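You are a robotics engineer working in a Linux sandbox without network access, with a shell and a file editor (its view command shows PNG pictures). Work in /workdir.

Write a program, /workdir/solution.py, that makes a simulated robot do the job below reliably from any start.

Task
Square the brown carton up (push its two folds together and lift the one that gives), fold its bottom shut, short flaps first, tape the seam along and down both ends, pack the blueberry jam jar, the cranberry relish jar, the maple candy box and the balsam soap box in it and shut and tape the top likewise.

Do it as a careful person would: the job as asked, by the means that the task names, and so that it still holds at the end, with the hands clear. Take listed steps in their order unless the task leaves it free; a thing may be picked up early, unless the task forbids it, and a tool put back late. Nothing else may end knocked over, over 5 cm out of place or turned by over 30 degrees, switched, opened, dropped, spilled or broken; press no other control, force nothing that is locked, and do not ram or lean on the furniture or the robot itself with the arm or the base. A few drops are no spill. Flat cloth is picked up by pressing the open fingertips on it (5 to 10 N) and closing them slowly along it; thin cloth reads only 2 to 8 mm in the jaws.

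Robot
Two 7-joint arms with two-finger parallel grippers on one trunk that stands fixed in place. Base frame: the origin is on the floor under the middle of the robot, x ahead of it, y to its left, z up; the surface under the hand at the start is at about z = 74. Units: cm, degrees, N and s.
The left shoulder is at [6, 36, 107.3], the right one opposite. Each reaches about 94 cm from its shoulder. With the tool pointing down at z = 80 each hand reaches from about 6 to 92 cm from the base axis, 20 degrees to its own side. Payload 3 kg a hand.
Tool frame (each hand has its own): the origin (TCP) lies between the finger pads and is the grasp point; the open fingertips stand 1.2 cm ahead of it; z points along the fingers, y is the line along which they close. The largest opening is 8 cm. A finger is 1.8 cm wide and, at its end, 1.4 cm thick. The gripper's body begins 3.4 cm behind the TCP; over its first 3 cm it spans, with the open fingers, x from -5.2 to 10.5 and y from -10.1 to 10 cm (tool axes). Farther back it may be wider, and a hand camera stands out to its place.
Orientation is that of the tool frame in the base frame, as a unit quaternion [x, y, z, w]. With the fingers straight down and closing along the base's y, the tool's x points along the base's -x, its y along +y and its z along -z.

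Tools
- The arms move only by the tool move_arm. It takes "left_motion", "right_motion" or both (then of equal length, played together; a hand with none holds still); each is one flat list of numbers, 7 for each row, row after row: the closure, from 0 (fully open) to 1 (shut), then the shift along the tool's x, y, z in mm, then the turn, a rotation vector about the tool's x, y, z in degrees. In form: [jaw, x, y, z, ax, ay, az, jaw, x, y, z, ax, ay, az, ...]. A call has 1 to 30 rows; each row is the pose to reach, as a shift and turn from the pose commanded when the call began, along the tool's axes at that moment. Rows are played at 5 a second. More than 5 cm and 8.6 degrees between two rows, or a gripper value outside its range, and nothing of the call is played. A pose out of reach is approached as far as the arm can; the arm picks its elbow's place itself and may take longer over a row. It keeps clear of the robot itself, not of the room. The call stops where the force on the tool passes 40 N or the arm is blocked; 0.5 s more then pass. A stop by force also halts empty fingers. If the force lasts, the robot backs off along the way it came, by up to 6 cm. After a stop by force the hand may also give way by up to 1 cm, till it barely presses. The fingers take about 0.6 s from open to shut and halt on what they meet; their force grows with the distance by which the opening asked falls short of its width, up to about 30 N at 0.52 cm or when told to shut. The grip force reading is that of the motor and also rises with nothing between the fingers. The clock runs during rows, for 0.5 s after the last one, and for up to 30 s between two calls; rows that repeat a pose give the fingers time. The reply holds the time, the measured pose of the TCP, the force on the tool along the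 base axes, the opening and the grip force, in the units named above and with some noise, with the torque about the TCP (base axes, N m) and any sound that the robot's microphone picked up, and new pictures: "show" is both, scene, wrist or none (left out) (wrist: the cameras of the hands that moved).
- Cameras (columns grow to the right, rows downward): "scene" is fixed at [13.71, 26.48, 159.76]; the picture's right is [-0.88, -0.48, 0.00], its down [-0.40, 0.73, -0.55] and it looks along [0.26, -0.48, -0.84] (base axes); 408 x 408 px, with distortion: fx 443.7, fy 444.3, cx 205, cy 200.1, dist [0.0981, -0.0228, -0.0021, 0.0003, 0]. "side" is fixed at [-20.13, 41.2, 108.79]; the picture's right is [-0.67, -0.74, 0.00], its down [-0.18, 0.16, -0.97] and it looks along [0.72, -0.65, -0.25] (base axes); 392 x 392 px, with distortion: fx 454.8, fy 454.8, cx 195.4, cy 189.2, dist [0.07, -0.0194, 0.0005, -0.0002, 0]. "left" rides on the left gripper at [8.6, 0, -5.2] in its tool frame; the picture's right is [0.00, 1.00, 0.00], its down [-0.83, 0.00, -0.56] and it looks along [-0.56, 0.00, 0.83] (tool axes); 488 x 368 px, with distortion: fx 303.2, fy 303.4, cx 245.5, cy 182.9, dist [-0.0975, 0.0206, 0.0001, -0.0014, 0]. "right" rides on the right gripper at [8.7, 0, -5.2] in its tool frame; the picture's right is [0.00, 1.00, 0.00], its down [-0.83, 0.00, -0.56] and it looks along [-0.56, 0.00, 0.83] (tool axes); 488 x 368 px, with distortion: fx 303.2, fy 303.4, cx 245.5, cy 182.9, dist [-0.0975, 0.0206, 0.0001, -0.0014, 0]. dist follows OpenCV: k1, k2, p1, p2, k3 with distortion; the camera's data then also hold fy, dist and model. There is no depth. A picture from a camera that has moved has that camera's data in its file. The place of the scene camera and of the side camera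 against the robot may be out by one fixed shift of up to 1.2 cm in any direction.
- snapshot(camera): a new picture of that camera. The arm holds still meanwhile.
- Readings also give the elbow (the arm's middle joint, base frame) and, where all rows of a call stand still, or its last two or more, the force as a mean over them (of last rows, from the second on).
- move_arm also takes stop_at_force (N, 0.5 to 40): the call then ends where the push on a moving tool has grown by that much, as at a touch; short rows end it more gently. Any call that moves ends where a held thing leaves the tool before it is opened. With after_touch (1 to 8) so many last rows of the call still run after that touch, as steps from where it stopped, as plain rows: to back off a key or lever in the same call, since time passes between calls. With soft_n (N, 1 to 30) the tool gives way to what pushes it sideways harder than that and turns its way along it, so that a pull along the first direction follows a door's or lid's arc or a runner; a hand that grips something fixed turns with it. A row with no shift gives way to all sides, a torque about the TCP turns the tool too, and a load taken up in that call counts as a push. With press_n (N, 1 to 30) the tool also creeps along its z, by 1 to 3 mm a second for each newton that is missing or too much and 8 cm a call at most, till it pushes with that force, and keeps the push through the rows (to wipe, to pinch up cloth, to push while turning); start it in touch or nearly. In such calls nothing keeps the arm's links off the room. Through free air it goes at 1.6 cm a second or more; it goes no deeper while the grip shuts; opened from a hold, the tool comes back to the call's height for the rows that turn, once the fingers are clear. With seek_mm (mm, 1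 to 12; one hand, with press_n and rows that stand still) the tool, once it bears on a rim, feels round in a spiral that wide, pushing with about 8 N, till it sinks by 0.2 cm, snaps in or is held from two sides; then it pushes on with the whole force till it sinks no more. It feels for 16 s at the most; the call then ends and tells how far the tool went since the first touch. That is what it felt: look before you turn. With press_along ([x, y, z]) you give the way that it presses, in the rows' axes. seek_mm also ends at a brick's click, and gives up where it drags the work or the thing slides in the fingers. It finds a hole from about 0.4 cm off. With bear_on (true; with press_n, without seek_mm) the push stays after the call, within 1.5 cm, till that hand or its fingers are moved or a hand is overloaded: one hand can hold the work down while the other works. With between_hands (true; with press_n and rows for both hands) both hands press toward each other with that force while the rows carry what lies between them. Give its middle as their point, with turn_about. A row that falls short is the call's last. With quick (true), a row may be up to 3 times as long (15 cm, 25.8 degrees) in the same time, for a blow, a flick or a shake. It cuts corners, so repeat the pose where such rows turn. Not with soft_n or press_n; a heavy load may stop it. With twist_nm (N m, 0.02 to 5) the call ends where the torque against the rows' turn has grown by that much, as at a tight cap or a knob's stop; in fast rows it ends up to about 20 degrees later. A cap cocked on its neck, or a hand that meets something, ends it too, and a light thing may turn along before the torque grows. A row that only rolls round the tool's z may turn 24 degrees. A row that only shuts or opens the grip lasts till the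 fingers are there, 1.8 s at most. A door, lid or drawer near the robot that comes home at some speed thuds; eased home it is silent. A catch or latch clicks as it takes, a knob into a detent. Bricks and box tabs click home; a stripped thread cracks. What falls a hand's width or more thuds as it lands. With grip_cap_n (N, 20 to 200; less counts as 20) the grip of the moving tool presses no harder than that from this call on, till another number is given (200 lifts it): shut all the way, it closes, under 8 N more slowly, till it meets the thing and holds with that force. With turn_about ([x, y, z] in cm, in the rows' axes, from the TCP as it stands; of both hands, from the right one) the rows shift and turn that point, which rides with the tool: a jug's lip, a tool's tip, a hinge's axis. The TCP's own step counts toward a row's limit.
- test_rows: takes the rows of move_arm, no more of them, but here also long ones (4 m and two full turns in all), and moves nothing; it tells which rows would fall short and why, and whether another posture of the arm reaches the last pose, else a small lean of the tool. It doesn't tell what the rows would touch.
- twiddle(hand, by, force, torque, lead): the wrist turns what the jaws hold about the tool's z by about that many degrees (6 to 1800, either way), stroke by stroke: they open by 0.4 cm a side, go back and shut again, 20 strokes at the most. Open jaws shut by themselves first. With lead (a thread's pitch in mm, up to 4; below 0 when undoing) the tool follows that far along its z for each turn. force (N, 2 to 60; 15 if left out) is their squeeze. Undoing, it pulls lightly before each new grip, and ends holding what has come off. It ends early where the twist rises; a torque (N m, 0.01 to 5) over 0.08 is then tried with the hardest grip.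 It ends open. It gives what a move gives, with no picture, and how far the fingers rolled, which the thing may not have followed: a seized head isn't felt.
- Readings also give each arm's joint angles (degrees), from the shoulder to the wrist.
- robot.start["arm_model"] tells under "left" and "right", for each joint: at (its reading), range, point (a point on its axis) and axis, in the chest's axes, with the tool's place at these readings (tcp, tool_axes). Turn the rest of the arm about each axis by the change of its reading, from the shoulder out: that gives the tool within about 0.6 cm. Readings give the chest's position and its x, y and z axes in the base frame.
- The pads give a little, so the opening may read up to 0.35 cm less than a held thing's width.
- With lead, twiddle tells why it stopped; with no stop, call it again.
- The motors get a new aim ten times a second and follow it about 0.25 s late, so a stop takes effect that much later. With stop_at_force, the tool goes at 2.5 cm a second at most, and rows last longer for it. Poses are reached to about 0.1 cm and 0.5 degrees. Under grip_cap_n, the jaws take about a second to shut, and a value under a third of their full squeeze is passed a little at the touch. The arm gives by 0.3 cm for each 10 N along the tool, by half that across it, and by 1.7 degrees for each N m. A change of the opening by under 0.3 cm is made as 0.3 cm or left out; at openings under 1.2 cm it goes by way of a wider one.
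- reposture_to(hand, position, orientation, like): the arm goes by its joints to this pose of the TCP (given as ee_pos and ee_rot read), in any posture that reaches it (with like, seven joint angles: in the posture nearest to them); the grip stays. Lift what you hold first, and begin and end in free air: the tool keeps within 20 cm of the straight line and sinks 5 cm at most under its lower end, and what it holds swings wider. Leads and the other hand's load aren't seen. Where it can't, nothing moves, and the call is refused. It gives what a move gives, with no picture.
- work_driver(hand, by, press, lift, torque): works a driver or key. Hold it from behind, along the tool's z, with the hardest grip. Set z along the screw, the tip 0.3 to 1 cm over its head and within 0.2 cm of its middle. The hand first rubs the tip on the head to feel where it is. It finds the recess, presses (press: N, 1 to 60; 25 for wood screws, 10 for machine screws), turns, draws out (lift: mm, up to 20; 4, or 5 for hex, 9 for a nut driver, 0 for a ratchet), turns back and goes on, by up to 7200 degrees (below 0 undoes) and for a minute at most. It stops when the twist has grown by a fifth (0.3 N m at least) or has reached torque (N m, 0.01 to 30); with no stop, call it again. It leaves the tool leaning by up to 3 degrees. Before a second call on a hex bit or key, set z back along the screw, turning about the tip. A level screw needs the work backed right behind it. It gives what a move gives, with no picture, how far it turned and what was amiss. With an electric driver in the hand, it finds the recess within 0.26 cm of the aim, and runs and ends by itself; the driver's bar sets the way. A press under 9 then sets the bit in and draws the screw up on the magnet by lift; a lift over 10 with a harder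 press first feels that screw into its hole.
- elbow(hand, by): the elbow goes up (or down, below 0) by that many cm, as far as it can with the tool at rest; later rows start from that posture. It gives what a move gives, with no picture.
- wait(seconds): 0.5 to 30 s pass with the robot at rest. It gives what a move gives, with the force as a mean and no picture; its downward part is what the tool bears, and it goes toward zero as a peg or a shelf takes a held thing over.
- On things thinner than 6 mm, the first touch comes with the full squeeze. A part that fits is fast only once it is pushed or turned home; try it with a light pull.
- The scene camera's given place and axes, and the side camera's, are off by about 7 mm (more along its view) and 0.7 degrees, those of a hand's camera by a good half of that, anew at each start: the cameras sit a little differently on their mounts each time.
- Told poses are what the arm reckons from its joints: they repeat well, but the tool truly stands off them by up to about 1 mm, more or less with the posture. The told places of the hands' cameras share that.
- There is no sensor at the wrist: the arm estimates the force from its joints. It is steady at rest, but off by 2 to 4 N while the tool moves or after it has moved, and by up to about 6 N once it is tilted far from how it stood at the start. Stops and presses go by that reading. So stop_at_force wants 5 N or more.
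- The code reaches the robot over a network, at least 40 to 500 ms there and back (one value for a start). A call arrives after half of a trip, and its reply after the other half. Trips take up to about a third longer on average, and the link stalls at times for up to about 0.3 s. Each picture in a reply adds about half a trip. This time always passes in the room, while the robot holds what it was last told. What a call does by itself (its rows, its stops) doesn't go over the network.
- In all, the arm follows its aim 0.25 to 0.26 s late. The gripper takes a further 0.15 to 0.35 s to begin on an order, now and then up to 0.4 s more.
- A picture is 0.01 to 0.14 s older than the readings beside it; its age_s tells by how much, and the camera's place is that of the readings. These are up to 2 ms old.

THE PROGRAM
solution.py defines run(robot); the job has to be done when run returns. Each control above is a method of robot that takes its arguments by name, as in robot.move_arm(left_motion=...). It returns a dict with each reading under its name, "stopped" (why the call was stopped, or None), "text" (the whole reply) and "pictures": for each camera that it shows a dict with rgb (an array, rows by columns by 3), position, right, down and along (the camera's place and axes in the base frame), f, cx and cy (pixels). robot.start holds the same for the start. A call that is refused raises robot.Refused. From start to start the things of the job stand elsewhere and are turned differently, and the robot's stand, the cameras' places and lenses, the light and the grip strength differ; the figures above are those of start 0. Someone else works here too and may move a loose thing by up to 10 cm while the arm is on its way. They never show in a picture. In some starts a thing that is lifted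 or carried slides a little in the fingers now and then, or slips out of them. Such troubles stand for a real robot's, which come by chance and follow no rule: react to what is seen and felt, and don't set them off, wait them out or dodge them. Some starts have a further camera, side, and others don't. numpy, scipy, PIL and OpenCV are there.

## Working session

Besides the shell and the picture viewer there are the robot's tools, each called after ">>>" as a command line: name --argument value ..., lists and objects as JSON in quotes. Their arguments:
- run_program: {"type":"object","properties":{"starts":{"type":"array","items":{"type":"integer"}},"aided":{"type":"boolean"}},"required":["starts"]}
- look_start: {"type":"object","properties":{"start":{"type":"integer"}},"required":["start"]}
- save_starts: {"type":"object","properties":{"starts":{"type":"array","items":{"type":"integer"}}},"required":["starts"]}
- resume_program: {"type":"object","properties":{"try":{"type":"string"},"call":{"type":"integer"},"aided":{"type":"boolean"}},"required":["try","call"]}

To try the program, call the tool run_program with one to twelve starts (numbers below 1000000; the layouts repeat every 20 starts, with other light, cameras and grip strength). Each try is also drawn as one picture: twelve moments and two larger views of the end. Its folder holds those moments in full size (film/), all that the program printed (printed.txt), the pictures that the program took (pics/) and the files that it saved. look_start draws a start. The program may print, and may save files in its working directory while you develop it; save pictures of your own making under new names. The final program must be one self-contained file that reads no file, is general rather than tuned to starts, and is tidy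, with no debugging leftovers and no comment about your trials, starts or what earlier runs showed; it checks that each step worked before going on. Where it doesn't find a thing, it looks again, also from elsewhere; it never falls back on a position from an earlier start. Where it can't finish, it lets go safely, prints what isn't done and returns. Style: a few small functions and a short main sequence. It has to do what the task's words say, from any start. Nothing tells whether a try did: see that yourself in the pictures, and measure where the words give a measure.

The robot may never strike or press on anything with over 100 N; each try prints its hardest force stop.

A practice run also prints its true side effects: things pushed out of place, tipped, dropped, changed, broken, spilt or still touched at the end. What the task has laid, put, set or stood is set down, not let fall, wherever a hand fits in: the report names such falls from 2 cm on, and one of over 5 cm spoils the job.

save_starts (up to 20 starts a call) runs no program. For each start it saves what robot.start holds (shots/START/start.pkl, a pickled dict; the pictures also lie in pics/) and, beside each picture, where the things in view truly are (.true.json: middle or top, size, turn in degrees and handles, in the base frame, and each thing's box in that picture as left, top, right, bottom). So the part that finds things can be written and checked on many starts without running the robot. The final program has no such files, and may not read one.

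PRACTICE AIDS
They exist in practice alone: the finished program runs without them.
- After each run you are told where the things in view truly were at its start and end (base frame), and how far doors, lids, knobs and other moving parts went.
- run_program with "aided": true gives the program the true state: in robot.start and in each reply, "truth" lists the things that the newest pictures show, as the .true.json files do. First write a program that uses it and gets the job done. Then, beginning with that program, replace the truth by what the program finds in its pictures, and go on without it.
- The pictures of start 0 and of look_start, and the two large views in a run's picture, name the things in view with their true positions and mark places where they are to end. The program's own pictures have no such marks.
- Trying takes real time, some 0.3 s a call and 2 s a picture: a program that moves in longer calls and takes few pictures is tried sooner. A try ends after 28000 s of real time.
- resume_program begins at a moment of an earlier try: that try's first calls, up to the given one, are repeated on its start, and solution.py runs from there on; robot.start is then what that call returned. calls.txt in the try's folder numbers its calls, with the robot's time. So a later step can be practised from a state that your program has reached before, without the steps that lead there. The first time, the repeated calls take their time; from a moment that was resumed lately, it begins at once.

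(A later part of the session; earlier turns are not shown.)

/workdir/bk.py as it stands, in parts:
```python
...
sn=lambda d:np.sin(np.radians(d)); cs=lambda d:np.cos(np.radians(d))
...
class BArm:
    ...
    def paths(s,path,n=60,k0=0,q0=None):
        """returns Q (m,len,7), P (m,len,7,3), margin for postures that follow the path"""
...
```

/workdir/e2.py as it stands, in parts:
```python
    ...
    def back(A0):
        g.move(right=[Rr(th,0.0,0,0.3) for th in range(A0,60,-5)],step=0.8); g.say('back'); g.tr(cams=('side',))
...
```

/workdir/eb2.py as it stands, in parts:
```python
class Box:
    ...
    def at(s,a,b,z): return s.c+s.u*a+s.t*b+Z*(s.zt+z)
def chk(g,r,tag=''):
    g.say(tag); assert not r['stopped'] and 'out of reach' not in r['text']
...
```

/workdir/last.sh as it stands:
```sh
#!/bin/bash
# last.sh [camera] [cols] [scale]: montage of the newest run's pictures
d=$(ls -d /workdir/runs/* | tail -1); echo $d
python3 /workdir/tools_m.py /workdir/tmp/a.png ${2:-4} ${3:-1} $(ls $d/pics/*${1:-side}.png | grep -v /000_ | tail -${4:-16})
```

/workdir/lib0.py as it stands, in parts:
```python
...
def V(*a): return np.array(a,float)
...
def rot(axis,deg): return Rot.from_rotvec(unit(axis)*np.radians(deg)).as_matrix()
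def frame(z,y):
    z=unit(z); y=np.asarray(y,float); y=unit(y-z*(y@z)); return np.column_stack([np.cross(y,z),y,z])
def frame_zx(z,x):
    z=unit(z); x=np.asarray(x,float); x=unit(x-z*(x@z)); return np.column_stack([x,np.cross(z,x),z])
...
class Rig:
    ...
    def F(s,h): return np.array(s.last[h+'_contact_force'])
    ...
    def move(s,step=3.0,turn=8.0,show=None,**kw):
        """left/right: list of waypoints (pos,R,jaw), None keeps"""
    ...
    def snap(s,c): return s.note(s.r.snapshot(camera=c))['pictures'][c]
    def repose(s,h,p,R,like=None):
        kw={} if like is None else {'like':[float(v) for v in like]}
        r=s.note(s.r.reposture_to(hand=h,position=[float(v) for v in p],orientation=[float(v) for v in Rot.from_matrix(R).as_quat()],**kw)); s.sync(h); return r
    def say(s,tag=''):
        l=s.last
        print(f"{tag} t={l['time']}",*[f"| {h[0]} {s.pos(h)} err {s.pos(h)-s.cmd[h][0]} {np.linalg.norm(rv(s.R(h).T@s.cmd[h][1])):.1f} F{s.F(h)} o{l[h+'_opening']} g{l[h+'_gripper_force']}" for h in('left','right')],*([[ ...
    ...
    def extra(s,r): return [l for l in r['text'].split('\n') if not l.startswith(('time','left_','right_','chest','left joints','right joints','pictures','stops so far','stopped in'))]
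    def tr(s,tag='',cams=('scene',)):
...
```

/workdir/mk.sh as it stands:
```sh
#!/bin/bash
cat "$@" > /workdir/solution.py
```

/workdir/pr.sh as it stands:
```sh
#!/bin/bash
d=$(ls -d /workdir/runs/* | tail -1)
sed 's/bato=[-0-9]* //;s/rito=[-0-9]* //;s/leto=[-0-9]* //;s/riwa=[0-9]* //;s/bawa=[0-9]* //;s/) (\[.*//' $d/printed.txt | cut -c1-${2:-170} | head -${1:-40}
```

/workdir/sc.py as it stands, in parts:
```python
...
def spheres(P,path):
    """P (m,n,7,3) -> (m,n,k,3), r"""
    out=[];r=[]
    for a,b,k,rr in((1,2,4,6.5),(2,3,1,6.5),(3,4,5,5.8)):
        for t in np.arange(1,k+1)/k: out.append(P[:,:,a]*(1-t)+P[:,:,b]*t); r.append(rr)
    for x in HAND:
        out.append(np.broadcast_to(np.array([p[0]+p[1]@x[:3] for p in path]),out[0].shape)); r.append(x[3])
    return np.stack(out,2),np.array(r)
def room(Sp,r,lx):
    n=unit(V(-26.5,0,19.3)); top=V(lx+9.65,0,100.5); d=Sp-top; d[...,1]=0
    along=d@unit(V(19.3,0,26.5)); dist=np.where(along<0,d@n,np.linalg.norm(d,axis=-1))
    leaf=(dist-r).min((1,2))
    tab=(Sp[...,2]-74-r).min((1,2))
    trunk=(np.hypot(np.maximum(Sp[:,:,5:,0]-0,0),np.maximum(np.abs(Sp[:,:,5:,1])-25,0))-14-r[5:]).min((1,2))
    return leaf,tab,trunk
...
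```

```bash
cd /workdir && cat tools_c.py tools_l.py tools_m.py bk.py sc.py; ls runs/034_start14 runs/034_start14/pics | tail -30; tail -15 runs/034_start14/calls.txt | cut -c1-150
```

```text
import cv2, json, numpy as np
from tools_m import mont
def load(f):
    f=f.replace('.png','')
    c=json.load(open(f+'.json')); c={k:(np.array(v) if isinstance(v,list) else v) for k,v in c.items()}
    c['rgb']=cv2.imread(f+'.png')[:,:,::-1].copy(); return c
def project(c,P):
    P=np.asarray(P,float); d=P-c['position']; z=d@c['along']; x=d@c['right']/z; y=d@c['down']/z
    k1,k2,p1,p2,k3=c['dist']; r2=x*x+y*y; s=1+r2*(k1+r2*(k2+r2*k3))
    return np.stack([c['f']*(x*s+2*p1*x*y+p2*(r2+2*x*x))+c['cx'],c['fy']*(y*s+p1*(r2+2*y*y)+2*p2*x*y)+c['cy']],-1)
def ray(c,uv):
    K=np.array([[c['f'],0,c['cx']],[0,c['fy'],c['cy']],[0,0,1]])
    n=cv2.undistortPoints(np.asarray(uv,float).reshape(-1,1,2),K,np.array(c['dist'],float)).reshape(-1,2)
    return n[:,:1]*c['right']+n[:,1:]*c['down']+c['along']
def onz(c,uv,z):
    d=ray(c,uv); return c['position']+d*((z-c['position'][2])/d[:,2:])
def rect(c,o,ex,ey,xr,yr,ppc=30,grid=1):
    xs=np.arange(xr[0],xr[1],1/ppc); ys=np.arange(yr[1],yr[0],-1/ppc)
    P=np.array(o)+xs[None,:,None]*np.array(ex)+ys[:,None,None]*np.array(ey)
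    uv=project(c,P).astype(np.float32)
    im=cv2.remap(c['rgb'][:,:,::-1],uv[...,0],uv[...,1],cv2.INTER_CUBIC).copy()
    if grid:
        ov=im.copy()
        for x in np.arange(np.ceil(xr[0]),xr[1],grid):
            u=int((x-xr[0])*ppc); cv2.line(ov,(u,0),(u,im.shape[0]),(255,255,255),1); cv2.putText(im,f'{x:g}',(u+1,10),0,0.35,(0,255,255),1)
        for y in np.arange(np.ceil(yr[0]),yr[1],grid):
            v=int((yr[1]-y)*ppc); cv2.line(ov,(0,v),(im.shape[1],v),(255,255,255),1); cv2.putText(im,f'{y:g}',(0,v-1),0,0.35,(0,255,255),1)
        im=cv2.addWeighted(im,0.75,ov,0.25,0)
    return im
import json,glob,numpy as np,cv2
def layout(k):
    T={}
    for f in glob.glob(f'/workdir/shots/{k}/pics/*.true.json'):
        for t in json.load(open(f))['things']: T[t['name']]=t
    return T
if __name__=='__main__':
    S=3.0; ims=[]
    for k in range(20):
        T=layout(k); im=np.full((250,400,3),255,np.uint8)
        P=lambda x,y:(int((50-y)*S),int((95-x)*S))
        for x in range(20,100,10): cv2.line(im,P(x,50),P(x,-90),(225,225,225)); cv2.putText(im,str(x),P(x,50),0,0.3,(0,0,0))
        for y in range(-80,50,10): cv2.line(im,P(10,y),P(95,y),(225,225,225) if y else (150,150,150))
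        def box(c,yaw,x0,x1,y0,y1,col):
            a=np.radians(yaw); u=np.array([np.cos(a),np.sin(a)]); v=np.array([-u[1],u[0]])
            cv2.polylines(im,[np.array([P(*(np.array(c[:2])+u*x+v*y)) for x,y in((x0,y0),(x1,y0),(x1,y1),(x0,y1))])],True,col,1)
        row=[]
        for n,t in T.items():
            if n=='brown carton': box(t['centre'],t['yaw'],-11,26,-13,13,(0,100,180)); box(t['centre'],t['yaw'],-11,11,-5.5,5.5,(0,100,180))
            elif 'carton' in n and 'centre' in t and 'size' in t: box(t['centre'],t['yaw'],-t['size'][0]/2,t['size'][0]/2,-t['size'][1]/2,t['size'][1]/2,(90,90,90))
            elif 'carton' in n: continue
            elif 'gun' in n: box(t['centre'],t['yaw'],-15.3,15.3,-6.2,6.2,(0,0,255))
            elif 'centre' in t: box(t['centre'],t['yaw'],-t['size'][0]/2,t['size'][0]/2,-t['size'][1]/2,t['size'][1]/2,(0,150,0))
        print(k,{n.split()[-2][:4]+n.split()[-1][:1]:(t['centre'][:2],t['yaw']) for n,t in T.items() if 'size' in t and 'centre' in t})
        cv2.putText(im,str(k),(370,20),0,0.6,(0,0,0),2); cv2.rectangle(im,(0,0),(399,249),(0,0,0)); ims.append(im)
    from tools_m import mont
    mont(ims,'tmp/a.png',4,1)
import cv2, numpy as np, sys
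def mont(files, out, cols=2, scale=2, labels=None):
    ims=[cv2.imread(f) if isinstance(f,str) else f for f in files]
    ims=[cv2.resize(i,None,fx=scale,fy=scale,interpolation=cv2.INTER_CUBIC if scale>=1 else cv2.INTER_AREA) for i in ims]
    h=max(i.shape[0] for i in ims); w=max(i.shape[1] for i in ims)
    rows=(len(ims)+cols-1)//cols
    M=np.zeros((rows*h,cols*w,3),np.uint8)
    for k,i in enumerate(ims):
        r,c=divmod(k,cols); M[r*h:r*h+i.shape[0],c*w:c*w+i.shape[1]]=i
        if labels: cv2.putText(M,str(labels[k]),(c*w+4,r*h+16),0,0.55,(0,255,255),2)
    cv2.imwrite(out,M)
if __name__=='__main__':
    out=sys.argv[1]; cols=int(sys.argv[2]); sc=float(sys.argv[3]); f=sys.argv[4:]
    mont(f,out,cols,sc,[x.split('/')[-1][:-4] for x in f])
import numpy as np,pickle
from scipy.spatial.transform import Rotation as Rot
exec(open('/workdir/lib0.py').read().split('class Rig')[0])
sn=lambda d:np.sin(np.radians(d)); cs=lambda d:np.cos(np.radians(d))
def hd(yaw): return V(cs(yaw),sn(yaw),0)
class BArm:
    def __init__(s,start,h):
        m=start['arm_model'][h]; c=np.array(start['chest position']); s.h=h
        s.at=np.array(m['at']); s.ax=np.array([unit(a) for a in m['axis']]); s.pt=np.array(m['point'])+c
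        s.lo,s.hi=np.array(m['range']).T; s.tcp=np.array(m['tcp'])+c; s.T=np.array(m['tool_axes']).T
        s.K=[np.cross(np.eye(3),a) for a in s.ax]
    def fk(s,q):
        n=len(q); R=np.tile(np.eye(3),(n,1,1)); p=np.zeros((n,3)); A=np.zeros((n,7,3)); P=A.copy(); d=np.radians(q-s.at)[:,:,None,None]
        for i,K in enumerate(s.K):
            A[:,i]=R@s.ax[i]; P[:,i]=R@s.pt[i]+p
            R=R@(np.eye(3)+np.sin(d[:,i])*K+(1-np.cos(d[:,i]))*(K@K)); p=P[:,i]-R@s.pt[i]
        return R@s.tcp+p,R@s.T,A,P
    def ik(s,p,R,q,n=40,mid=0.3):
        for it in range(n+1):
            p0,R0,A,P=s.fk(q)
            e=np.c_[p-p0,20*Rot.from_matrix(R@R0.transpose(0,2,1)).as_rotvec()]
            if it==n: break
            Jt=np.concatenate([np.cross(A,p0[:,None]-P),20*A],2); J=Jt.transpose(0,2,1); Ji=Jt@np.linalg.inv(J@Jt+0.3*np.eye(6))
            dq=(Ji@e[:,:,None])[:,:,0]
            if it<n-3:
                g=-mid*3*((2*q-s.lo-s.hi)/(s.hi-s.lo))**7; dq+=g-(Ji@(J@g[:,:,None]))[:,:,0]
            dq*=np.minimum(1,0.4/np.maximum(np.abs(dq).max(1,keepdims=True),1e-9))
            q=np.clip(q+np.degrees(dq),s.lo,s.hi)
        return q,np.linalg.norm(e,axis=1),P
    def paths(s,path,n=60,k0=0,q0=None):
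        """returns Q (m,len,7), P (m,len,7,3), margin for postures that follow the path"""
        q=s.lo+(0.1+0.8*np.random.default_rng(0).random((n,7)))*(s.hi-s.lo); q[:,0]*=0.6
        if q0 is not None: q=np.array([q0],float)
        q,e,P=s.ik(*path[k0][:2],q,30); q=q[e<0.2]
        if not len(q): return None
        Q=np.zeros((len(q),len(path),7)); PP=np.zeros((len(q),len(path),7,3)); ok=np.ones(len(q),bool)
        for idx in(range(k0,len(path)),range(k0,-1,-1)):
            x=q
            for i in idx:
                x0=x; x,e,P=s.ik(*path[i][:2],x,6,0.1); ok&=(e<0.3)&(np.abs(x-x0).max(1)<45); Q[:,i]=x; PP[:,i]=P
        if not ok.any(): return None
        Q=Q[ok]; return Q,PP[ok],np.minimum(Q-s.lo,s.hi-Q).min((1,2))
S=pickle.load(open('/workdir/shots/14/start.pkl','rb')); BA={h:BArm(S,h) for h in('left','right')}
def best(h,path,k0=0,zel=98,n=60):
    r=BA[h].paths(path,n,k0)
    if r is None: return -1,None,None
    Q,P,m=r; sg=1 if h=='left' else -1
    ok=(P[:,:,3,2].min(1)>zel)&((sg*P[:,:,3,1]).min(1)>14)&(P[:,:,4,2].min(1)>84)
    if not ok.any(): return -2,None,None
    i=np.argmax(np.where(ok,m,-9)); return m[i],Q[i],P[i]
def gunpath(c,dy,ztop,flip,beta,gx=-4):
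    d=hd(dy); out=[]
    for s_,z,ph in [(-12.6,-5,90),(-12.6,-2,90),(-12.6,1.2,85),(-8,1.2,75),(-4,1.2,65),(0,1.2,55),(4,1.2,45),(8,1.2,37),(12.6,1.2,30),(12.6,-2,30),(12.6,-5,30),(12.6,-5,45),(12.6,-5,60)]:
        xg=-(cs(ph)*d+sn(ph)*Z); yg=cs(ph)*Z-sn(ph)*d; zg=np.cross(xg,yg)
        p=V(*c,ztop)+d*s_+Z*z-(14.15-gx)*xg+3.35*yg
        out.append((p,frame(-zg*cs(beta)+xg*sn(beta),yg*flip)))
    return out
from bk import *
exec(open('/workdir/eb2.py').read())
H=('left','right'); SG={'left':-1,'right':1}
HAND=np.array([[0,-7.5,-6.5,3.2],[0,-2.5,-6.5,3.2],[0,2.5,-6.5,3.2],[0,7.5,-6.5,3.2],[9,0,-6,2.5],[-3.5,0,-5,2],[0,0,-12,4.8],[0,0,-17,4.8],[0,0,-23,4.8]])
def spheres(P,path):
    """P (m,n,7,3) -> (m,n,k,3), r"""
    out=[];r=[]
    for a,b,k,rr in((1,2,4,6.5),(2,3,1,6.5),(3,4,5,5.8)):
        for t in np.arange(1,k+1)/k: out.append(P[:,:,a]*(1-t)+P[:,:,b]*t); r.append(rr)
    for x in HAND:
        out.append(np.broadcast_to(np.array([p[0]+p[1]@x[:3] for p in path]),out[0].shape)); r.append(x[3])
    return np.stack(out,2),np.array(r)
def room(Sp,r,lx):
    n=unit(V(-26.5,0,19.3)); top=V(lx+9.65,0,100.5); d=Sp-top; d[...,1]=0
    along=d@unit(V(19.3,0,26.5)); dist=np.where(along<0,d@n,np.linalg.norm(d,axis=-1))
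    leaf=(dist-r).min((1,2))
    tab=(Sp[...,2]-74-r).min((1,2))
    trunk=(np.hypot(np.maximum(Sp[:,:,5:,0]-0,0),np.maximum(np.abs(Sp[:,:,5:,1])-25,0))-14-r[5:]).min((1,2))
    return leaf,tab,trunk
def gpath(b,f0=125):
    W=[(-15,-5.5,f0),(-12.55,-5.5,f0),(-12.55,-3.5,(f0+90)/2),(-12.55,-2,90),(-11,1.2,95),(-8,1.2,95),(-5,1.2,95),(0,1.2,90),(4,1.2,85),(11,1.2,70),(12.2,.6,50),(12.55,-0.3,35),(12.55,-5.5,30),(12.55,-5.5,48),(12.55,-5.5,66),(16,-3,66)]
    return [gun_pose(b,*w) for w in W]
if __name__=='__main__':
    import sys
    from multiprocessing import Pool
    def job(a):
        x,y,d,f0=a; res=[]
        for zt in(92.65,85.45):
            path=gpath(Box((x,y),d,zt),f0); r=BA['right'].paths(path,40,6)
            if r is None: return a,None
            Q,P,m=r; Sp,rr=spheres(P,path); lf,tb,tk=room(Sp,rr,72)
            sc=np.minimum(np.minimum(m/2,lf),np.minimum(tb,tk)); i=sc.argmax(); res.append((sc[i],m[i],lf[i],tk[i],*P[i,1,3]))
        return a,np.array(res)
    A=[(x,y,d,f0) for f0 in(125,95) for d in(120,150,180,210,240,270,300) for x in(36,42,48,54) for y in(-30,-20,-10,0,10)]
    with Pool() as p: R=p.map(job,A)
    R=dict(R)
    for f0 in(125,95):
      print('f0',f0,' cols y=-30..10 for x=36|42|48|54')
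      for d in(120,150,180,210,240,270,300):
        print(d,' | '.join(' '.join('  .' if R[x,y,d,f0] is None else '%3.0f'%R[x,y,d,f0][:,0].min() for y in(-30,-20,-10,0,10)) for x in(36,42,48,54)))
calls.txt
film
film.png
pics
printed.txt
solution.py

runs/034_start14/pics:
084_side.json
084_side.png
095_side.json
095_side.png
098_side.json
098_side.png
100_side.json
100_side.png
102_side.json
102_side.png
104_side.json
104_side.png
109_side.json
109_side.png
112_side.json
112_side.png
113_scene.json
113_scene.png
117_side.json
117_side.png
121_side.json
121_side.png
78 173.3 s move_arm
79 174.7 s move_arm
80 176.1 s move_arm
81 176.3 s snapshot
82 177.8 s move_arm
83 181.0 s move_arm
84 181.2 s snapshot
85 181.6 s snapshot
86 184.9 s move_arm
87 192.4 s move_arm
88 192.7 s snapshot
89 194.8 s move_arm
90 197.7 s move_arm
91 200.3 s move_arm
92 200.5 s snapshot
```

View /workdir/start0/pics/000_scene.png

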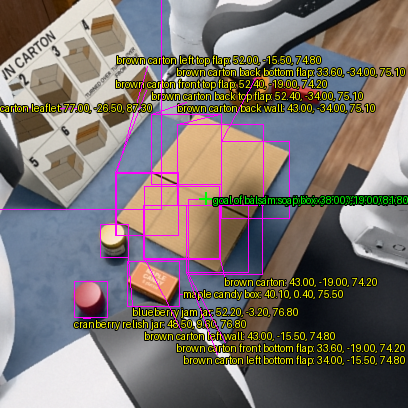

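```bash
cd /workdir && cat > sc5.py <<'E'
from sc import *
def rollpose(b,h,a,beta,z,sign,cam=1,hg=7.0,gap=0):
    n=-SG[h]*b.u; w=rot(b.u,sign*a)@-Z*cam
    R=frame_zx(n*cs(beta)+w*sn(beta),w*cs(beta)-n*sn(beta)); e=-0.9*np.sign(beta)
    return (b.c+Z*z-n*(11.35+gap)+w*e-R@V(e,0,1.2),R,0)
def rollpath(b,h,sign,cam,b0=25,b1=-18):
    W=[(0,b0,85.7),(0,b0,88),(0,b0/2,90)]+[(a,0,91) for a in range(0,181,20)]+[(180,b1/2,88),(180,b1,84),(180,b1,81)]
    return [rollpose(b,h,a,be*cam,z,sign,cam) for a,be,z in W]
if __name__=='__main__':
  for c,yaw in(((44,-26),-112),((42,-14),-115),((49,-34),-90),((44,-20),-90)):
    b=Box(c,yaw,0); print(c,yaw)
    for h in H:
      for sign in(1,-1):
        path=rollpath(b,h,sign,1); r=BA[h].paths(path,80,7)
        if r is None: print(h,sign,None); continue
        Q,P,m=r; Sp,rr=spheres(P,path); lf,tb,tk=room(Sp,rr,72)
        sc=np.minimum(np.minimum(m/2,lf),np.minimum(tb+5,tk)); i=sc.argmax()
        print(h,sign,'m %.0f leaf %.0f tab %.1f trunk %.0f'%(m[i],lf[i],tb[i],tk[i]),Q[i,0].round(),Q[i,-1].round(),P[i,0,3].round(),'wz',P[i,:,4,2].min().round())
E
python3 sc5.py
```

```text
(44, -26) -112
left 1 None
left -1 m 28 leaf 6 tab 3.6 trunk 18 [ -10.   56.   56.  111.   46.   30. -126.] [  1.  56.  41. 104.  66.  44.  37.] [ 36.  34. 121.] wz 94.0
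right 1 None
right -1 m 15 leaf 17 tab 3.6 trunk 6 [  54.   45.  -80.  158.   94.  109. -168.] [ 37.  52. -63. 152.  98. 116.   4.] [ 27. -22. 128.] wz 96.0
(42, -14) -115
left 1 None
left -1 m 27 leaf 7 tab 3.6 trunk 18 [ -32.   56.   63.  125.   32.   34. -124.] [-15.  50.  43. 118.  58.  49.  34.] [ 34.  45. 122.] wz 95.0
right 1 m 0 leaf 20 tab -0.3 trunk 10 [  86.  -67. -135.  156. -126.  -14.    2.] [  87.  -80. -142.  146. -141.  -17. -173.] [  9. -68. 115.] wz 80.0
right -1 m 2 leaf 20 tab 3.6 trunk 5 [  78.  -15.  -88.  170.   99.   48. -171.] [ 100.  -39. -122.  163.   92.   40.   -7.] [ 12. -46. 138.] wz 96.0
(49, -34) -90
left 1 m 0 leaf 5 tab 0.6 trunk 21 [   5.   72.   43.   85. -110.  -23.   39.] [   2.   88.   49.   79. -113.  -25. -152.] [ 37.  28. 111.] wz 80.0
left -1 m 40 leaf 7 tab 3.6 trunk 9 [  39.   39.   10.  104.  112.   38. -145.] [ 20.  51.  30. 100. 111.  36.  20.] [ 25.  18. 127.] wz 96.0
right 1 None
right -1 m 39 leaf 7 tab 3.6 trunk 17 [  13.   39.  -50.  122.   67.  103. -166.] [ 16.  60. -56. 116.  79. 121.   6.] [ 31. -37. 128.] wz 96.0
(44, -20) -90
left 1 m 2 leaf 11 tab -0.2 trunk 19 [ -35.   84.   60.  124. -104.   -3.    2.] [ -31.   93.   55.  113. -119.  -13. -170.] [ 36.  48. 107.] wz 80.0
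left -1 m 33 leaf 11 tab 3.6 trunk 13 [ -17.   42.   59.  128.  105.   23. -167.] [-22.  61.  60. 125. 102.  21.  -0.] [ 31.  36. 128.] wz 96.0
right 1 None
right -1 m 30 leaf 11 tab 3.6 trunk 9 [  50.   40.  -68.  143.   82.  104. -168.] [ 42.  56. -61. 138.  90. 118.   5.] [ 27. -24. 130.] wz 96.0
```

```bash
cd /workdir && cat > e19.py <<'E'
def rollpose(b,h,a,beta,z,gap=0):
    n=-SG[h]*b.u; w=rot(b.u,-a)@-Z
    R=frame_zx(n*cs(beta)+w*sn(beta),w*cs(beta)-n*sn(beta)); e=-0.9*np.sign(beta)
    return (b.c+Z*z-n*(11.35+gap)+w*e-R@V(e,0,1.2),R,0.2)
def run(robot):
    g=Rig(robot); b=Box((43.5,-26.1),-112,92.65); g.tr('',('side',))
    like={'left':[-10,56,56,111,46,30,-126],'right':[54,45,-80,158,94,109,-168]}
    def play(W,tag,cams=('side',),**kw):
        r=g.move(**{h:[rollpose(b,h,*w) for w in W] for h in H},**kw); g.say(tag); assert not r['stopped'] and not g.extra(r)
        if cams: g.tr('  ',cams); t=g.truth.get('brown carton'); print('   ',t and t['centre'])
    for h in H:
        p,R,j=rollpose(b,h,0,25,100,7); g.repose(h,p,R,like[h]); g.say()
    play([(0,25,100,7),(0,25,85.7,3)],'pre',step=2)
    play([(0,25,85.7,0.5),(0,25,85.7,-0.4),(0,25,85.7,-0.4)],'clamp',step=0.5)
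    play([(0,25,87,-0.4),(0,12,89,-0.4),(0,0,91,-0.4)],'lift',step=1,turn=4)
    for a in(30,90,150): play([(x,0,91,-0.4) for x in range(a-30,a+31,10) if x<=180 and x>a-30 and x<=a+30],f'roll{a+30}',turn=6)
    play([(180,-9,88,-0.4),(180,-18,84,-0.4),(180,-18,82,-0.4)],'low',step=1,turn=4)
    play([(180,-18,81.0,-0.4)],'down',step=0.5)
    play([(180,-18,81.0,0.6),(180,-18,82,3)],'free',step=0.6)
    play([(180,-18,100,7)],'up',('side','scene'),step=2)
E
./mk.sh lib0.py ebase.py eb2.py e19.py
```

```text
(no output)
```

>>> resume_program --try "034_start14" --call 92 --aided true

```text
start 14: the program ran to its end; ended at 238 s after 24 calls; force stops 0; side effects: none; picture: runs/036_start14/film.png
truly, at the start (base frame, cm): brown carton middle [47.6, -17.6, 74.2], turned -94.0 degrees; blueberry jam jar middle [63.4, 6.1, 76.8], turned 159.0 degrees; brown carton inside top [42.7, -17.3, 81.8], turned -94.0 degrees; cranberry relish jar middle [64.2, 14.7, 76.8], turned -90.0 degrees; maple candy box middle [42.0, 3.3, 75.5], turned -137.0 degrees; balsam soap box middle [44.9, 17.2, 75.5], turned -153.0 degrees; brown carton back wall middle [46.5, -32.6, 75.1], turned to 178.0 degrees (shut 90.0, open 0.0); brown carton back bottom flap middle [37.1, -31.9, 75.1], turned to 0.0 degrees (shut 90.0, open 0.0); brown carton right wall middle [46.2, -36.1, 74.4], turned to 2.0 degrees (shut 90.0, open 0.0); brown carton back top flap middle [55.8, -33.3, 75.1], turned to 0.0 degrees (shut 90.0, open 0.0); brown carton right bottom flap middle [37.2, -35.4, 74.4], turned to -0.0 degrees (shut 90.0, open 0.0); brown carton left wall middle [47.9, -14.1, 74.8], turned to 2.0 degrees (shut 90.0, open 0.0); brown carton front bottom flap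 middle [38.3, -16.9, 74.2], turned to 0.0 degrees (shut 90.0, open 0.0); brown carton left bottom flap middle [38.9, -13.4, 74.8], turned to 0.0 degrees (shut 90.0, open 0.0); brown carton right top flap middle [55.2, -36.8, 74.4], turned to -0.0 degrees (shut 90.0, open 0.0); brown carton front top flap middle [57.0, -18.3, 74.2], turned to 0.0 degrees (shut 90.0, open 0.0)
truly, at the end (base frame, cm): brown carton middle [49.5, -28.6, 79.7], turned -113.0 degrees; blueberry jam jar middle [63.4, 6.1, 76.8], turned 159.0 degrees; cranberry relish jar middle [64.2, 14.7, 76.8], turned -90.0 degrees; maple candy box middle [42.0, 3.3, 75.5], turned -137.0 degrees; balsam soap box middle [44.9, 17.2, 75.5], turned -153.0 degrees; brown carton right top flap middle [38.1, -36.0, 88.7], turned to 0.0 degrees (shut 90.0, open 0.0); brown carton left top flap middle [46.6, -15.3, 88.7], turned to -0.0 degrees (shut 90.0, open 0.0); brown carton right wall middle [38.0, -36.0, 79.7], turned to 89.4 degrees (shut 90.0, open 0.0); brown carton left wall middle [46.6, -15.3, 79.7], turned to 89.4 degrees (shut 90.0, open 0.0); brown carton front top flap middle [49.4, -28.5, 89.1], turned to 1.0 degrees (shut 90.0, open 0.0); brown carton back top flap middle [35.2, -22.8, 89.1], turned to 0.3 degrees (shut 90.0, open 0.0); brown carton right bottom flap middle [39.5, -32.5, 74.6], turned to 90.0 degrees (shut 90.0, open 0.0); brown carton left bottom flap middle [45.2, -18.9, 74.6], turned to 90.0 degrees (shut 90.0, open 0.0); brown carton back wall middle [35.2, -22.8, 79.7], turned to 90.6 degrees (shut 90.0, open 0.0); red tape gun middle [53.6, -55.6, 76.9], turned 23.0 degrees; brown carton front bottom flap middle [45.9, -27.1, 74.2], turned to 90.3 degrees (shut 90.0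, open 0.0)
truly, parts that move: brown carton back wall turns from 90 (shut) to 0 (open) degrees: 178 at the start, 90.6 to 178 on the way, 90.6 at the end; brown carton back bottom flap turns from 90 (shut) to 0 (open) degrees: 0 at the start, 0 to 90.3 on the way, 90.3 at the end; brown carton right wall turns from 90 (shut) to 0 (open) degrees: 2 at the start, 2 to 89.4 on the way, 89.4 at the end; brown carton back top flap turns from 90 (shut) to 0 (open) degrees: 0 at the start, 0 to 0.3 on the way, 0.3 at the end; brown carton right bottom flap turns from 90 (shut) to 0 (open) degrees: -0 at the start, -0 to 90.4 on the way, 90 at the end; brown carton left wall turns from 90 (shut) to 0 (open) degrees: 2 at the start, 2 to 89.4 on the way, 89.4 at the end; brown carton front bottom flap turns from 90 (shut) to 0 (open) degrees: 0 at the start, 0 to 90.3 on the way, 90.3 at the end; brown carton left bottom flap turns from 90 (shut) to 0 (open) degrees: 0 at the start, 0 to 90.4 on the way, 90 at the end
2, 154, 83, 120, -115]
   babo=90 bato=0 frbo=90 frto=1 lebo=90 leto=0 lewa=89 rito=-0 riwa=89 ([39.1, -24.3, 97.0], -112.0, 150) ([46.7, -27.3, 92.9], -112.0)
    [39.1, -24.3, 97.0]
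roll120 t=223.4 | l [ 48.32 -14.43  90.83] err [ 0.27  0.4  -0.17] 0.3 F[-0.3  8.7  1.9] o6.42 g0.3 | r [ 38.8  -37.72  90.98] err [-0.15 -0.35 -0.02] 0.4 F[-4.  -8.9 -0.6] o6.42 g0.6 [-12, 58, 54, 108, 67, 52, -24] [27, 35, -64, 154, 84, 122, -55]
   babo=90 bato=0 bawa=91 frbo=90 frto=1 lebo=90 leto=0 lewa=89 rito=-0 riwa=89 ([46.2, -27.2, 98.1], -113.0, 150) None
    [46.2, -27.2, 98.1]
roll180 t=226.9 | l [ 48.28 -14.43  90.92] err [ 0.23  0.4  -0.08] 0.3 F[-0.8  8.5  2. ] o6.45 g1.1 | r [ 38.84 -37.78  90.93] err [-0.11 -0.41 -0.07] 0.4 F[-3.8 -6.9 -3. ] o6.42 g0.8 [-9, 55, 49, 108, 72, 56, 34] [28, 37, -65, 154, 85, 123, 5]
   babo=90 bato=0 bawa=91 frbo=90 frto=1 lebo=90 leto=0 lewa=89 rito=-0 riwa=89 ([50.7, -29.0, 92.0], -113.0, 90) None
    [50.7, -29.0, 92.0]
low t=229.9 | l [ 48.35 -14.25  82.39] err [ 0.22  0.38 -0.02] 0.3 F[0.3 7.3 3.4] o6.4 g0.0 | r [ 38.62 -37.93  82.38] err [-0.25 -0.36 -0.03] 0.3 F[-4.6 -5.3 -2. ] o6.4 g0.1 [0, 55, 42, 106, 66, 43, 38] [33, 44, -61, 154, 93, 109, 4]
   babo=90 bato=0 bawa=91 frbo=90 frto=1 lebo=90 leto=-0 lewa=89 rito=0 riwa=89 ([49.5, -28.5, 79.7], -113.0, 90) None
    [49.5, -28.5, 79.7]
down t=231.5 | l [ 48.33 -14.21  81.41] err [ 0.2   0.42 -0.  ] 0.3 F[-0.1  7.8  3.3] o6.4 g0.0 | r [ 38.59 -37.87  81.33] err [-0.28 -0.3  -0.08] 0.4 F[-4.7 -6.2 -3. ] o6.4 g0.0 [1, 56, 42, 105, 66, 43, 37] [32, 46, -60, 153, 94, 110, 3]
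   babo=90 bato=0 bawa=91 frbo=90 frto=1 lebo=90 leto=-0 lewa=89 rito=0 riwa=89 ([49.5, -28.5, 79.7], -112.0, 90) None
    [49.5, -28.5, 79.7]
free t=234.1 | l [ 49.33 -11.43  82.35] err [-0.08  0.05 -0.06] 0.2 F[-4.8 -0.7  2.3] o6.4 g0.0 | r [ 37.51 -40.69  82.35] err [-0.08  0.03 -0.06] 0.4 F[-1.1  2.3 -2.5] o6.4 g0.0 [-2, 53, 41, 108, 65, 46, 37] [29, 47, -62, 152, 89, 112, 2]
   babo=90 bato=0 bawa=91 frbo=90 frto=1 lebo=90 leto=-0 lewa=89 rito=0 riwa=89 ([49.5, -28.6, 79.7], -113.0, 90) None
    [49.5, -28.6, 79.7]
up t=237.2 | l [ 50.9   -7.76 100.37] err [-0.01  0.01 -0.04] 0.3 F[-3.6 -1.3  3.3] o6.4 g0.1 | r [ 36.13 -44.38 100.39] err [ 0.04  0.05 -0.02] 0.3 F[-0.1  1.9 -3.7] o6.4 g0.0 [-13, 29, 47, 115, 67, 57, 51] [57, 40, -110, 154, 71, 122, 19]
   babo=90 bato=0 bawa=91 frbo=90 frto=1 lebo=90 leto=-0 lewa=89 ribo=90 rito=0 riwa=89 ([49.5, -28.6, 79.7], -113.0, 90) None
    [49.5, -28.6, 79.7]
```

```bash
cd /workdir && ./pr.sh 14 220; ./last.sh side 5 0.8 10
```

```text
 babo=90 frbo=90 frto=2 lebo=90 lewa=89 ribo=90 ([36.4, -23.3, 87.1], -112.0, 90
 t=204.6 | l [ 50.94  -7.71 100.6 ] err [0. 0. 0.] 0.0 F[-2.5 -1.   2.6] o8.01 g0.2 | r [ 49.7  -59.13 101.58] err [ 0.01  0.02 -0.01] 0.0 F[-1.5 -0.6 -1.7] o4.8 g0.1 [-27, 37, 66, 117, 47, 44, -116] [6, -11, -37, 141, 1
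 t=207.9 | l [ 50.92  -7.7  100.59] err [-0.02  0.01 -0.01] 0.2 F[-3.4 -0.3  3.4] o8.01 g0.2 | r [ 36.04 -44.46 100.64] err [0. 0. 0.] 0.0 F[-0.8  2.  -2.3] o4.8 g0.1 [-27, 37, 66, 117, 47, 44, -116] [68, 39, -119, 156, 
pre t=210.5 | l [ 49.35 -11.42  86.27] err [-0.08  0.01 -0.02] 0.3 F[-1.9  0.1  1.8] o6.4 g0.1 | r [ 37.45 -40.81  86.17] err [-0.12 -0.04 -0.12] 0.2 F[-1.6 -0.8 -1.9] o6.4 g0.1 [-14, 55, 56, 113, 45, 32, -127] [41, 31, 
   babo=90 frbo=90 frto=2 lebo=90 lewa=89 ribo=90 ([36.4, -23.3, 87.1], -112.0, 90
    [36.4, -23.3, 87.1]
clamp t=213.3 | l [ 48.38 -14.2   86.27] err [ 0.23  0.39 -0.02] 0.3 F[-0.6  8.   2.9] o6.4 g0.1 | r [ 38.65 -37.95  86.25] err [-0.2  -0.34 -0.04] 0.4 F[-4.4 -7.9 -3.5] o6.4 g0.1 [-10, 56, 56, 111, 46, 30, -126] [48, 28
   babo=90 frbo=90 frto=2 lebo=90 lewa=89 ribo=90 ([36.4, -23.2, 87.1], -111.0, 90
    [36.4, -23.2, 87.1]
lift t=216.2 | l [ 48.33 -14.46  90.92] err [ 0.28  0.37 -0.08] 0.3 F[-0.4  7.4  1.4] o6.4 g0.0 | r [ 38.79 -37.74  90.97] err [-0.16 -0.37 -0.03] 0.5 F[-5.5 -7.  -2.8] o6.4 g0.0 [-21, 71, 66, 110, 51, 40, -137] [23, 31,
   babo=90 frbo=90 frto=1 lebo=90 lewa=89 ([36.4, -23.3, 89.9], -111.0, 90
    [36.4, -23.3, 89.9]
roll60 t=219.8 | l [ 48.31 -14.41  90.9 ] err [ 0.26  0.42 -0.1 ] 0.3 F[-1.1  6.6  1.2] o6.45 g0.8 | r [ 38.77 -37.7   90.95] err [-0.18 -0.33 -0.05] 0.5 F[-5.3 -6.4 -2.7] o6.4 g0.4 [-17, 64, 60, 109, 61, 46, -82] [25, 3
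   babo=90 frbo=90 frto=1 lebo=90 lewa=89 ([39.1, -24.3, 97.0], -112.0, 150
/workdir/runs/036_start14
```

View /workdir/tmp/a.png

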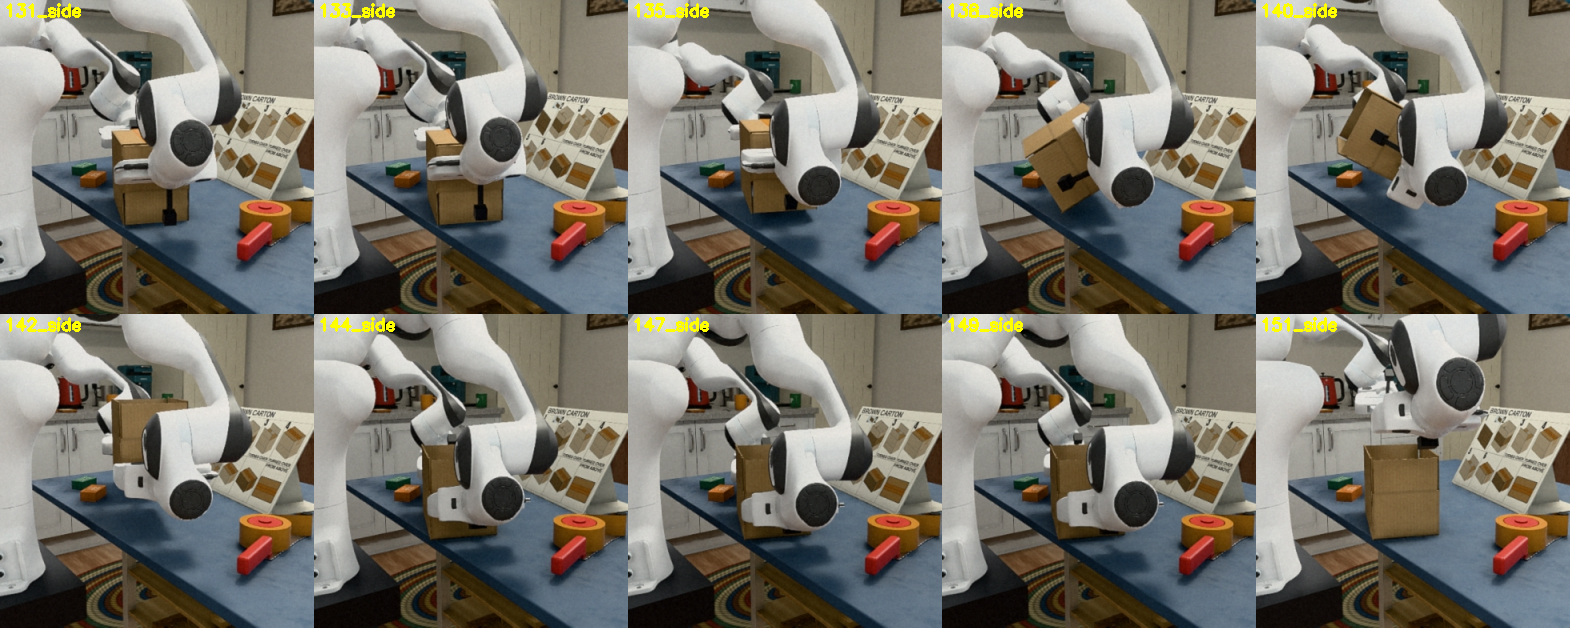

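```bash
cd /workdir && cat > e20.py <<'E'
def rollpose(b,h,a,beta,z,gap=0):
    n=-SG[h]*b.u; w=rot(b.u,-a)@-Z
    R=frame_zx(n*cs(beta)+w*sn(beta),w*cs(beta)-n*sn(beta)); e=-0.9*np.sign(beta)
    return (b.c+Z*z-n*(11.35+gap)+w*e-R@V(e,0,1.2),R,0.2)
def run(robot):
    g=Rig(robot); g.joints=False; b=Box((43.5,-26.1),-112,92.65); g.tr('',('side',))
    like={'left':[-10,56,56,111,46,30,-126],'right':[54,45,-80,158,94,109,-168]}
    def play(W,tag,cams=('side',),**kw):
        r=g.move(**{h:[rollpose(b,h,*w) for w in W] for h in H},**kw); assert not r['stopped'] and not g.extra(r)
        g.truth={}; g.snap('side'); t=g.truth.get('brown carton'); print(tag,W[-1],r['time'],'F',g.F('left')@b.u,g.F('right')@b.u,t and (t['centre'],t['yaw'],t['tilt'],round(t['centre'][2]-W[-1][2],1)))
    for h in H:
        p,R,j=rollpose(b,h,0,25,100,7); g.repose(h,p,R,like[h])
    play([(0,25,100,7),(0,0,86.3,3)],'pre',step=2); g.joints=True; g.say()
    G=-0.6
    play([(0,0,86.3,0.5),(0,0,86.3,G),(0,0,86.3,G)],'clamp',step=0.5)
    play([(0,0,91,G)],'lift',step=1,turn=4)
    play([(x,0,91,G) for x in range(10,181,10)],'roll',turn=6)
    play([(180,0,91,G)]*15,'wait')
    for be in(4,8,12,18):
        play([(180,-be,91,G)],'tilt',turn=4)
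        play([(180,-be,91,G)]*10,'wait')
    play([(180,-18,82,G)],'down',step=1)
    play([(180,-18,80.3,G)],'down',step=0.5)
    play([(180,-18,80.3,0.6),(180,-18,82,3)],'free',step=0.6)
    play([(180,-18,100,7)],'up',step=2)
E
./mk.sh lib0.py ebase.py eb2.py e20.py
```

```text
(no output)
```

>>> resume_program --try "034_start14" --call 92 --aided true

```text
start 14: the program ran to its end; ended at 260 s after 38 calls; force stops 0; side effects: none; picture: runs/037_start14/film.png
truly, at the start (base frame, cm): brown carton middle [47.6, -17.6, 74.2], turned -94.0 degrees; blueberry jam jar middle [63.4, 6.1, 76.8], turned 159.0 degrees; brown carton inside top [42.7, -17.3, 81.8], turned -94.0 degrees; cranberry relish jar middle [64.2, 14.7, 76.8], turned -90.0 degrees; maple candy box middle [42.0, 3.3, 75.5], turned -137.0 degrees; balsam soap box middle [44.9, 17.2, 75.5], turned -153.0 degrees; brown carton back wall middle [46.5, -32.6, 75.1], turned to 178.0 degrees (shut 90.0, open 0.0); brown carton back bottom flap middle [37.1, -31.9, 75.1], turned to 0.0 degrees (shut 90.0, open 0.0); brown carton right wall middle [46.2, -36.1, 74.4], turned to 2.0 degrees (shut 90.0, open 0.0); brown carton back top flap middle [55.8, -33.3, 75.1], turned to 0.0 degrees (shut 90.0, open 0.0); brown carton right bottom flap middle [37.2, -35.4, 74.4], turned to -0.0 degrees (shut 90.0, open 0.0); brown carton left wall middle [47.9, -14.1, 74.8], turned to 2.0 degrees (shut 90.0, open 0.0); brown carton front bottom flap middle [38.3, -16.9, 74.2], turned to 0.0 degrees (shut 90.0, open 0.0); brown carton left bottom flap middle [38.9, -13.4, 74.8], turned to 0.0 degrees (shut 90.0, open 0.0); brown carton right top flap middle [55.2, -36.8, 74.4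], turned to -0.0 degrees (shut 90.0, open 0.0); brown carton front top flap middle [57.0, -18.3, 74.2], turned to 0.0 degrees (shut 90.0, open 0.0)
truly, at the end (base frame, cm): brown carton middle [51.0, -29.1, 79.7], turned -113.0 degrees; blueberry jam jar middle [63.4, 6.1, 76.8], turned 159.0 degrees; cranberry relish jar middle [64.2, 14.7, 76.8], turned -90.0 degrees; maple candy box middle [42.0, 3.3, 75.5], turned -137.0 degrees; balsam soap box middle [44.9, 17.2, 75.5], turned -153.0 degrees; brown carton left top flap middle [48.1, -15.9, 88.7], turned to 1.2 degrees (shut 90.0, open 0.0); brown carton right top flap middle [39.6, -36.4, 88.7], turned to 1.2 degrees (shut 90.0, open 0.0); brown carton left wall middle [48.2, -15.8, 79.7], turned to 89.4 degrees (shut 90.0, open 0.0); brown carton right wall middle [39.5, -36.5, 79.7], turned to 89.4 degrees (shut 90.0, open 0.0); brown carton back top flap middle [36.8, -23.3, 89.1], turned to 0.8 degrees (shut 90.0, open 0.0); brown carton front top flap middle [50.9, -29.1, 89.1], turned to 0.8 degrees (shut 90.0, open 0.0); brown carton left bottom flap middle [46.7, -19.4, 74.6], turned to 89.9 degrees (shut 90.0, open 0.0); brown carton back wall middle [36.8, -23.3, 79.7], turned to 90.6 degrees (shut 90.0, open 0.0); red tape gun middle [53.6, -55.6, 76.9], turned 23.0 degrees; brown carton back bottom flap middle [40.3, -24.7, 74.2], turned to 90.2 degrees (shut 90.0, open 0.0); brown carton front bottom flap middle [47.5, -27.6, 74.2], turned to 90.2 degrees (shut 90.0, open 0.0)
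truly, parts that move: brown carton back wall turns from 90 (shut) to 0 (open) degrees: 178 at the start, 90.6 to 178 on the way, 90.6 at the end; brown carton back bottom flap turns from 90 (shut) to 0 (open) degrees: 0 at the start, 0 to 90.3 on the way, 90.2 at the end; brown carton right wall turns from 90 (shut) to 0 (open) degrees: 2 at the start, 2 to 89.4 on the way, 89.4 at the end; brown carton back top flap turns from 90 (shut) to 0 (open) degrees: 0 at the start, 0 to 0.9 on the way, 0.8 at the end; brown carton right bottom flap turns from 90 (shut) to 0 (open) degrees: -0 at the start, -0 to 90.2 on the way, 90 at the end; brown carton left wall turns from 90 (shut) to 0 (open) degrees: 2 at the start, 2 to 89.5 on the way, 89.4 at the end; brown carton front bottom flap turns from 90 (shut) to 0 (open) degrees: 0 at the start, 0 to 90.3 on the way, 90.2 at the end; brown carton left bottom flap turns from 90 (shut) to 0 (open) degrees: 0 at the start, 0 to 90 on the way, 89.9 at the end
 babo=90 bawa=91 frbo=90 frto=2 lebo=90 leto=0 lewa=89 ribo=90 riwa=89 ([36.4, -23.3, 87.1], -112.0, 90) ([43.5, -26.1, 92.1], -112.0)
pre (0, 0, 86.3, 3) 211.2 F 2.534259154666012 -0.9234508029775902 ([36.4, -23.3, 87.1], -112.0, 90, 0.8)
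 t=211.2 | l [ 49.26 -11.59  86.23] err [-0.07  0.09 -0.07] 0.4 F[-3.3 -1.4  2.8] o6.4 g0.1 | r [ 37.66 -40.5   86.29] err [-0.01  0.02 -0.01] 0.3 F[-1.   1.4 -2.9] o6.4 g0.1 [-20, 72, 59, 108, 51, 46, -140] [8, 40, -49, 147, 79, 119, -182]
clamp (0, 0, 86.3, -0.6) 214.2 F -9.735430472951268 12.842798672508739 ([36.5, -23.2, 87.1], -112.0, 90, 0.8)
lift (0, 0, 91, -0.6) 216.4 F -9.753227539724763 11.499814513595252 ([36.5, -23.2, 91.8], -112.0, 90, 0.8)
roll (180, 0, 91, -0.6) 225.7 F -10.313270904054034 12.057991352129923 ([50.7, -28.9, 90.0], -113.0, 90, -1.0)
wait (180, 0, 91, -0.6) 229.9 F -11.338772721461297 11.055886178879954 ([50.7, -28.9, 90.0], -113.0, 90, -1.0)
tilt (180, -4, 91, -0.6) 231.3 F -10.370395155963719 10.59229425159656 ([50.7, -28.9, 90.1], -113.0, 90, -0.9)
wait (180, -4, 91, -0.6) 234.4 F -10.63075324556026 10.92757365987628 ([50.7, -28.9, 90.1], -113.0, 90, -0.9)
tilt (180, -8, 91, -0.6) 235.8 F -10.523970844919283 12.799738435783354 ([50.7, -28.9, 90.0], -113.0, 90, -1.0)
wait (180, -8, 91, -0.6) 239.0 F -10.614822704581362 12.50378621263982 ([50.7, -28.9, 90.0], -113.0, 90, -1.0)
tilt (180, -12, 91, -0.6) 240.4 F -10.964166128045385 12.040194285356426 ([50.7, -28.9, 90.0], -113.0, 90, -1.0)
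wait (180, -12, 91, -0.6) 243.6 F -11.557937100127047 12.819402028351448 ([50.7, -28.9, 90.1], -113.0, 90, -0.9)
tilt (180, -18, 91, -0.6) 245.1 F 1.380444818255079 -0.9178512255937947 ([50.9, -29.2, 79.7], -113.0, 90, -11.3)
wait (180, -18, 91, -0.6) 248.4 F 0.8953227726089918 -0.8429299069106122 ([50.9, -29.2, 79.7], -113.0, 90, -11.3)
down (180, -18, 82, -0.6) 251.4 F -10.060378917635889 11.910015240558158 ([51.0, -29.0, 79.7], -113.0, 90, -2.3)
down (180, -18, 80.3, -0.6) 253.4 F -9.241843989504677 11.127074445973939 ([51.0, -28.9, 79.7], -113.0, 90, -0.6)
free (180, -18, 82, 3) 256.1 F 2.74495909553126 -1.7597827978822977 ([51.0, -29.1, 79.7], -113.0, 90, -2.3)
up (180, -18, 100, 7) 259.5 F 3.705870557850442 -0.5132500760146855 ([51.0, -29.1, 79.7], -113.0, 90, -20.3)
```

```bash
cd /workdir
tail -3 runs/037_start14/calls.txt
cat > e21.py <<'E'
def flap_pose(b,kind,h,al,side,gap=0,lean=None):
    """side +1: fingers on the outer face, -1: on the inner face"""
    if kind=='long':
        n=-SG[h]*b.t; L=lean or {'left':35,'right':40}[h]; P=b.at({'left':3,'right':-3}[h],SG[h]*7.5,0); R=frame(-Z*cs(L)+n*sn(L),-b.u)
    else:
        n=-SG[h]*b.u; L=lean or 40; P=b.at(SG[h]*11,0,-0.35); R=frame_zx(-Z*cs(L)+n*sn(L),n)
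    d=Z*cs(al)+n*sn(al); e=side*(Z*sn(al)-n*cs(al)); back=-R[:,2]
    r=6.5 if back@e<0 else 6.5-1.5*min(1,back@e*2)
    k=0.9*abs(R[:,0]@e)
    if back@e<0: k=(0.9-(7.6-r)*(back@e))/(back@d)
    return (P+r*d+(k+gap+0.35*(side>0))*e-1.2*R[:,2],R,0.1)
def run(robot):
    g=Rig(robot); b=Box((43.9,-26.2),-113,85.45); g.tr('',('side','scene'))
    def play(kind,W,tag,**kw):
        r=g.move(**{h:[flap_pose(b,kind,h,*w) for w in W] for h in H},**kw); g.say(tag); assert not r['stopped'] and not g.extra(r)
        g.tr('  ',('side','scene'))
    for kind in('short','long'):
        P={h:flap_pose(b,kind,h,0,-1,1.2) for h in H}
        chk(g,g.move(**{h:[(g.cmd[h][0]*V(1,1,0)+Z*103,),(P[h][0]+Z*9,*P[h][1:]),P[h]] for h in H}),'pre')
        play(kind,[(-a,-1) for a in range(0,91,10)],'90',step=1)
        play(kind,[(-a,-1) for a in range(100,131,10)],'130',step=1)
        play(kind,[(-a,-1) for a in (140,150,158,158)],'158',step=1)
        play(kind,[(-a,-1) for a in range(150,69,-10)],'back',step=1.5)
        chk(g,g.move(**{h:[(g.cmd[h][0]+Z*10,)] for h in H}))
    g.tr('  ',('side','scene'))
E
./mk.sh lib0.py ebase.py eb2.py e21.py
```

```text
128 256.5 s snapshot
129 259.5 s move_arm
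130 259.7 s snapshot
```

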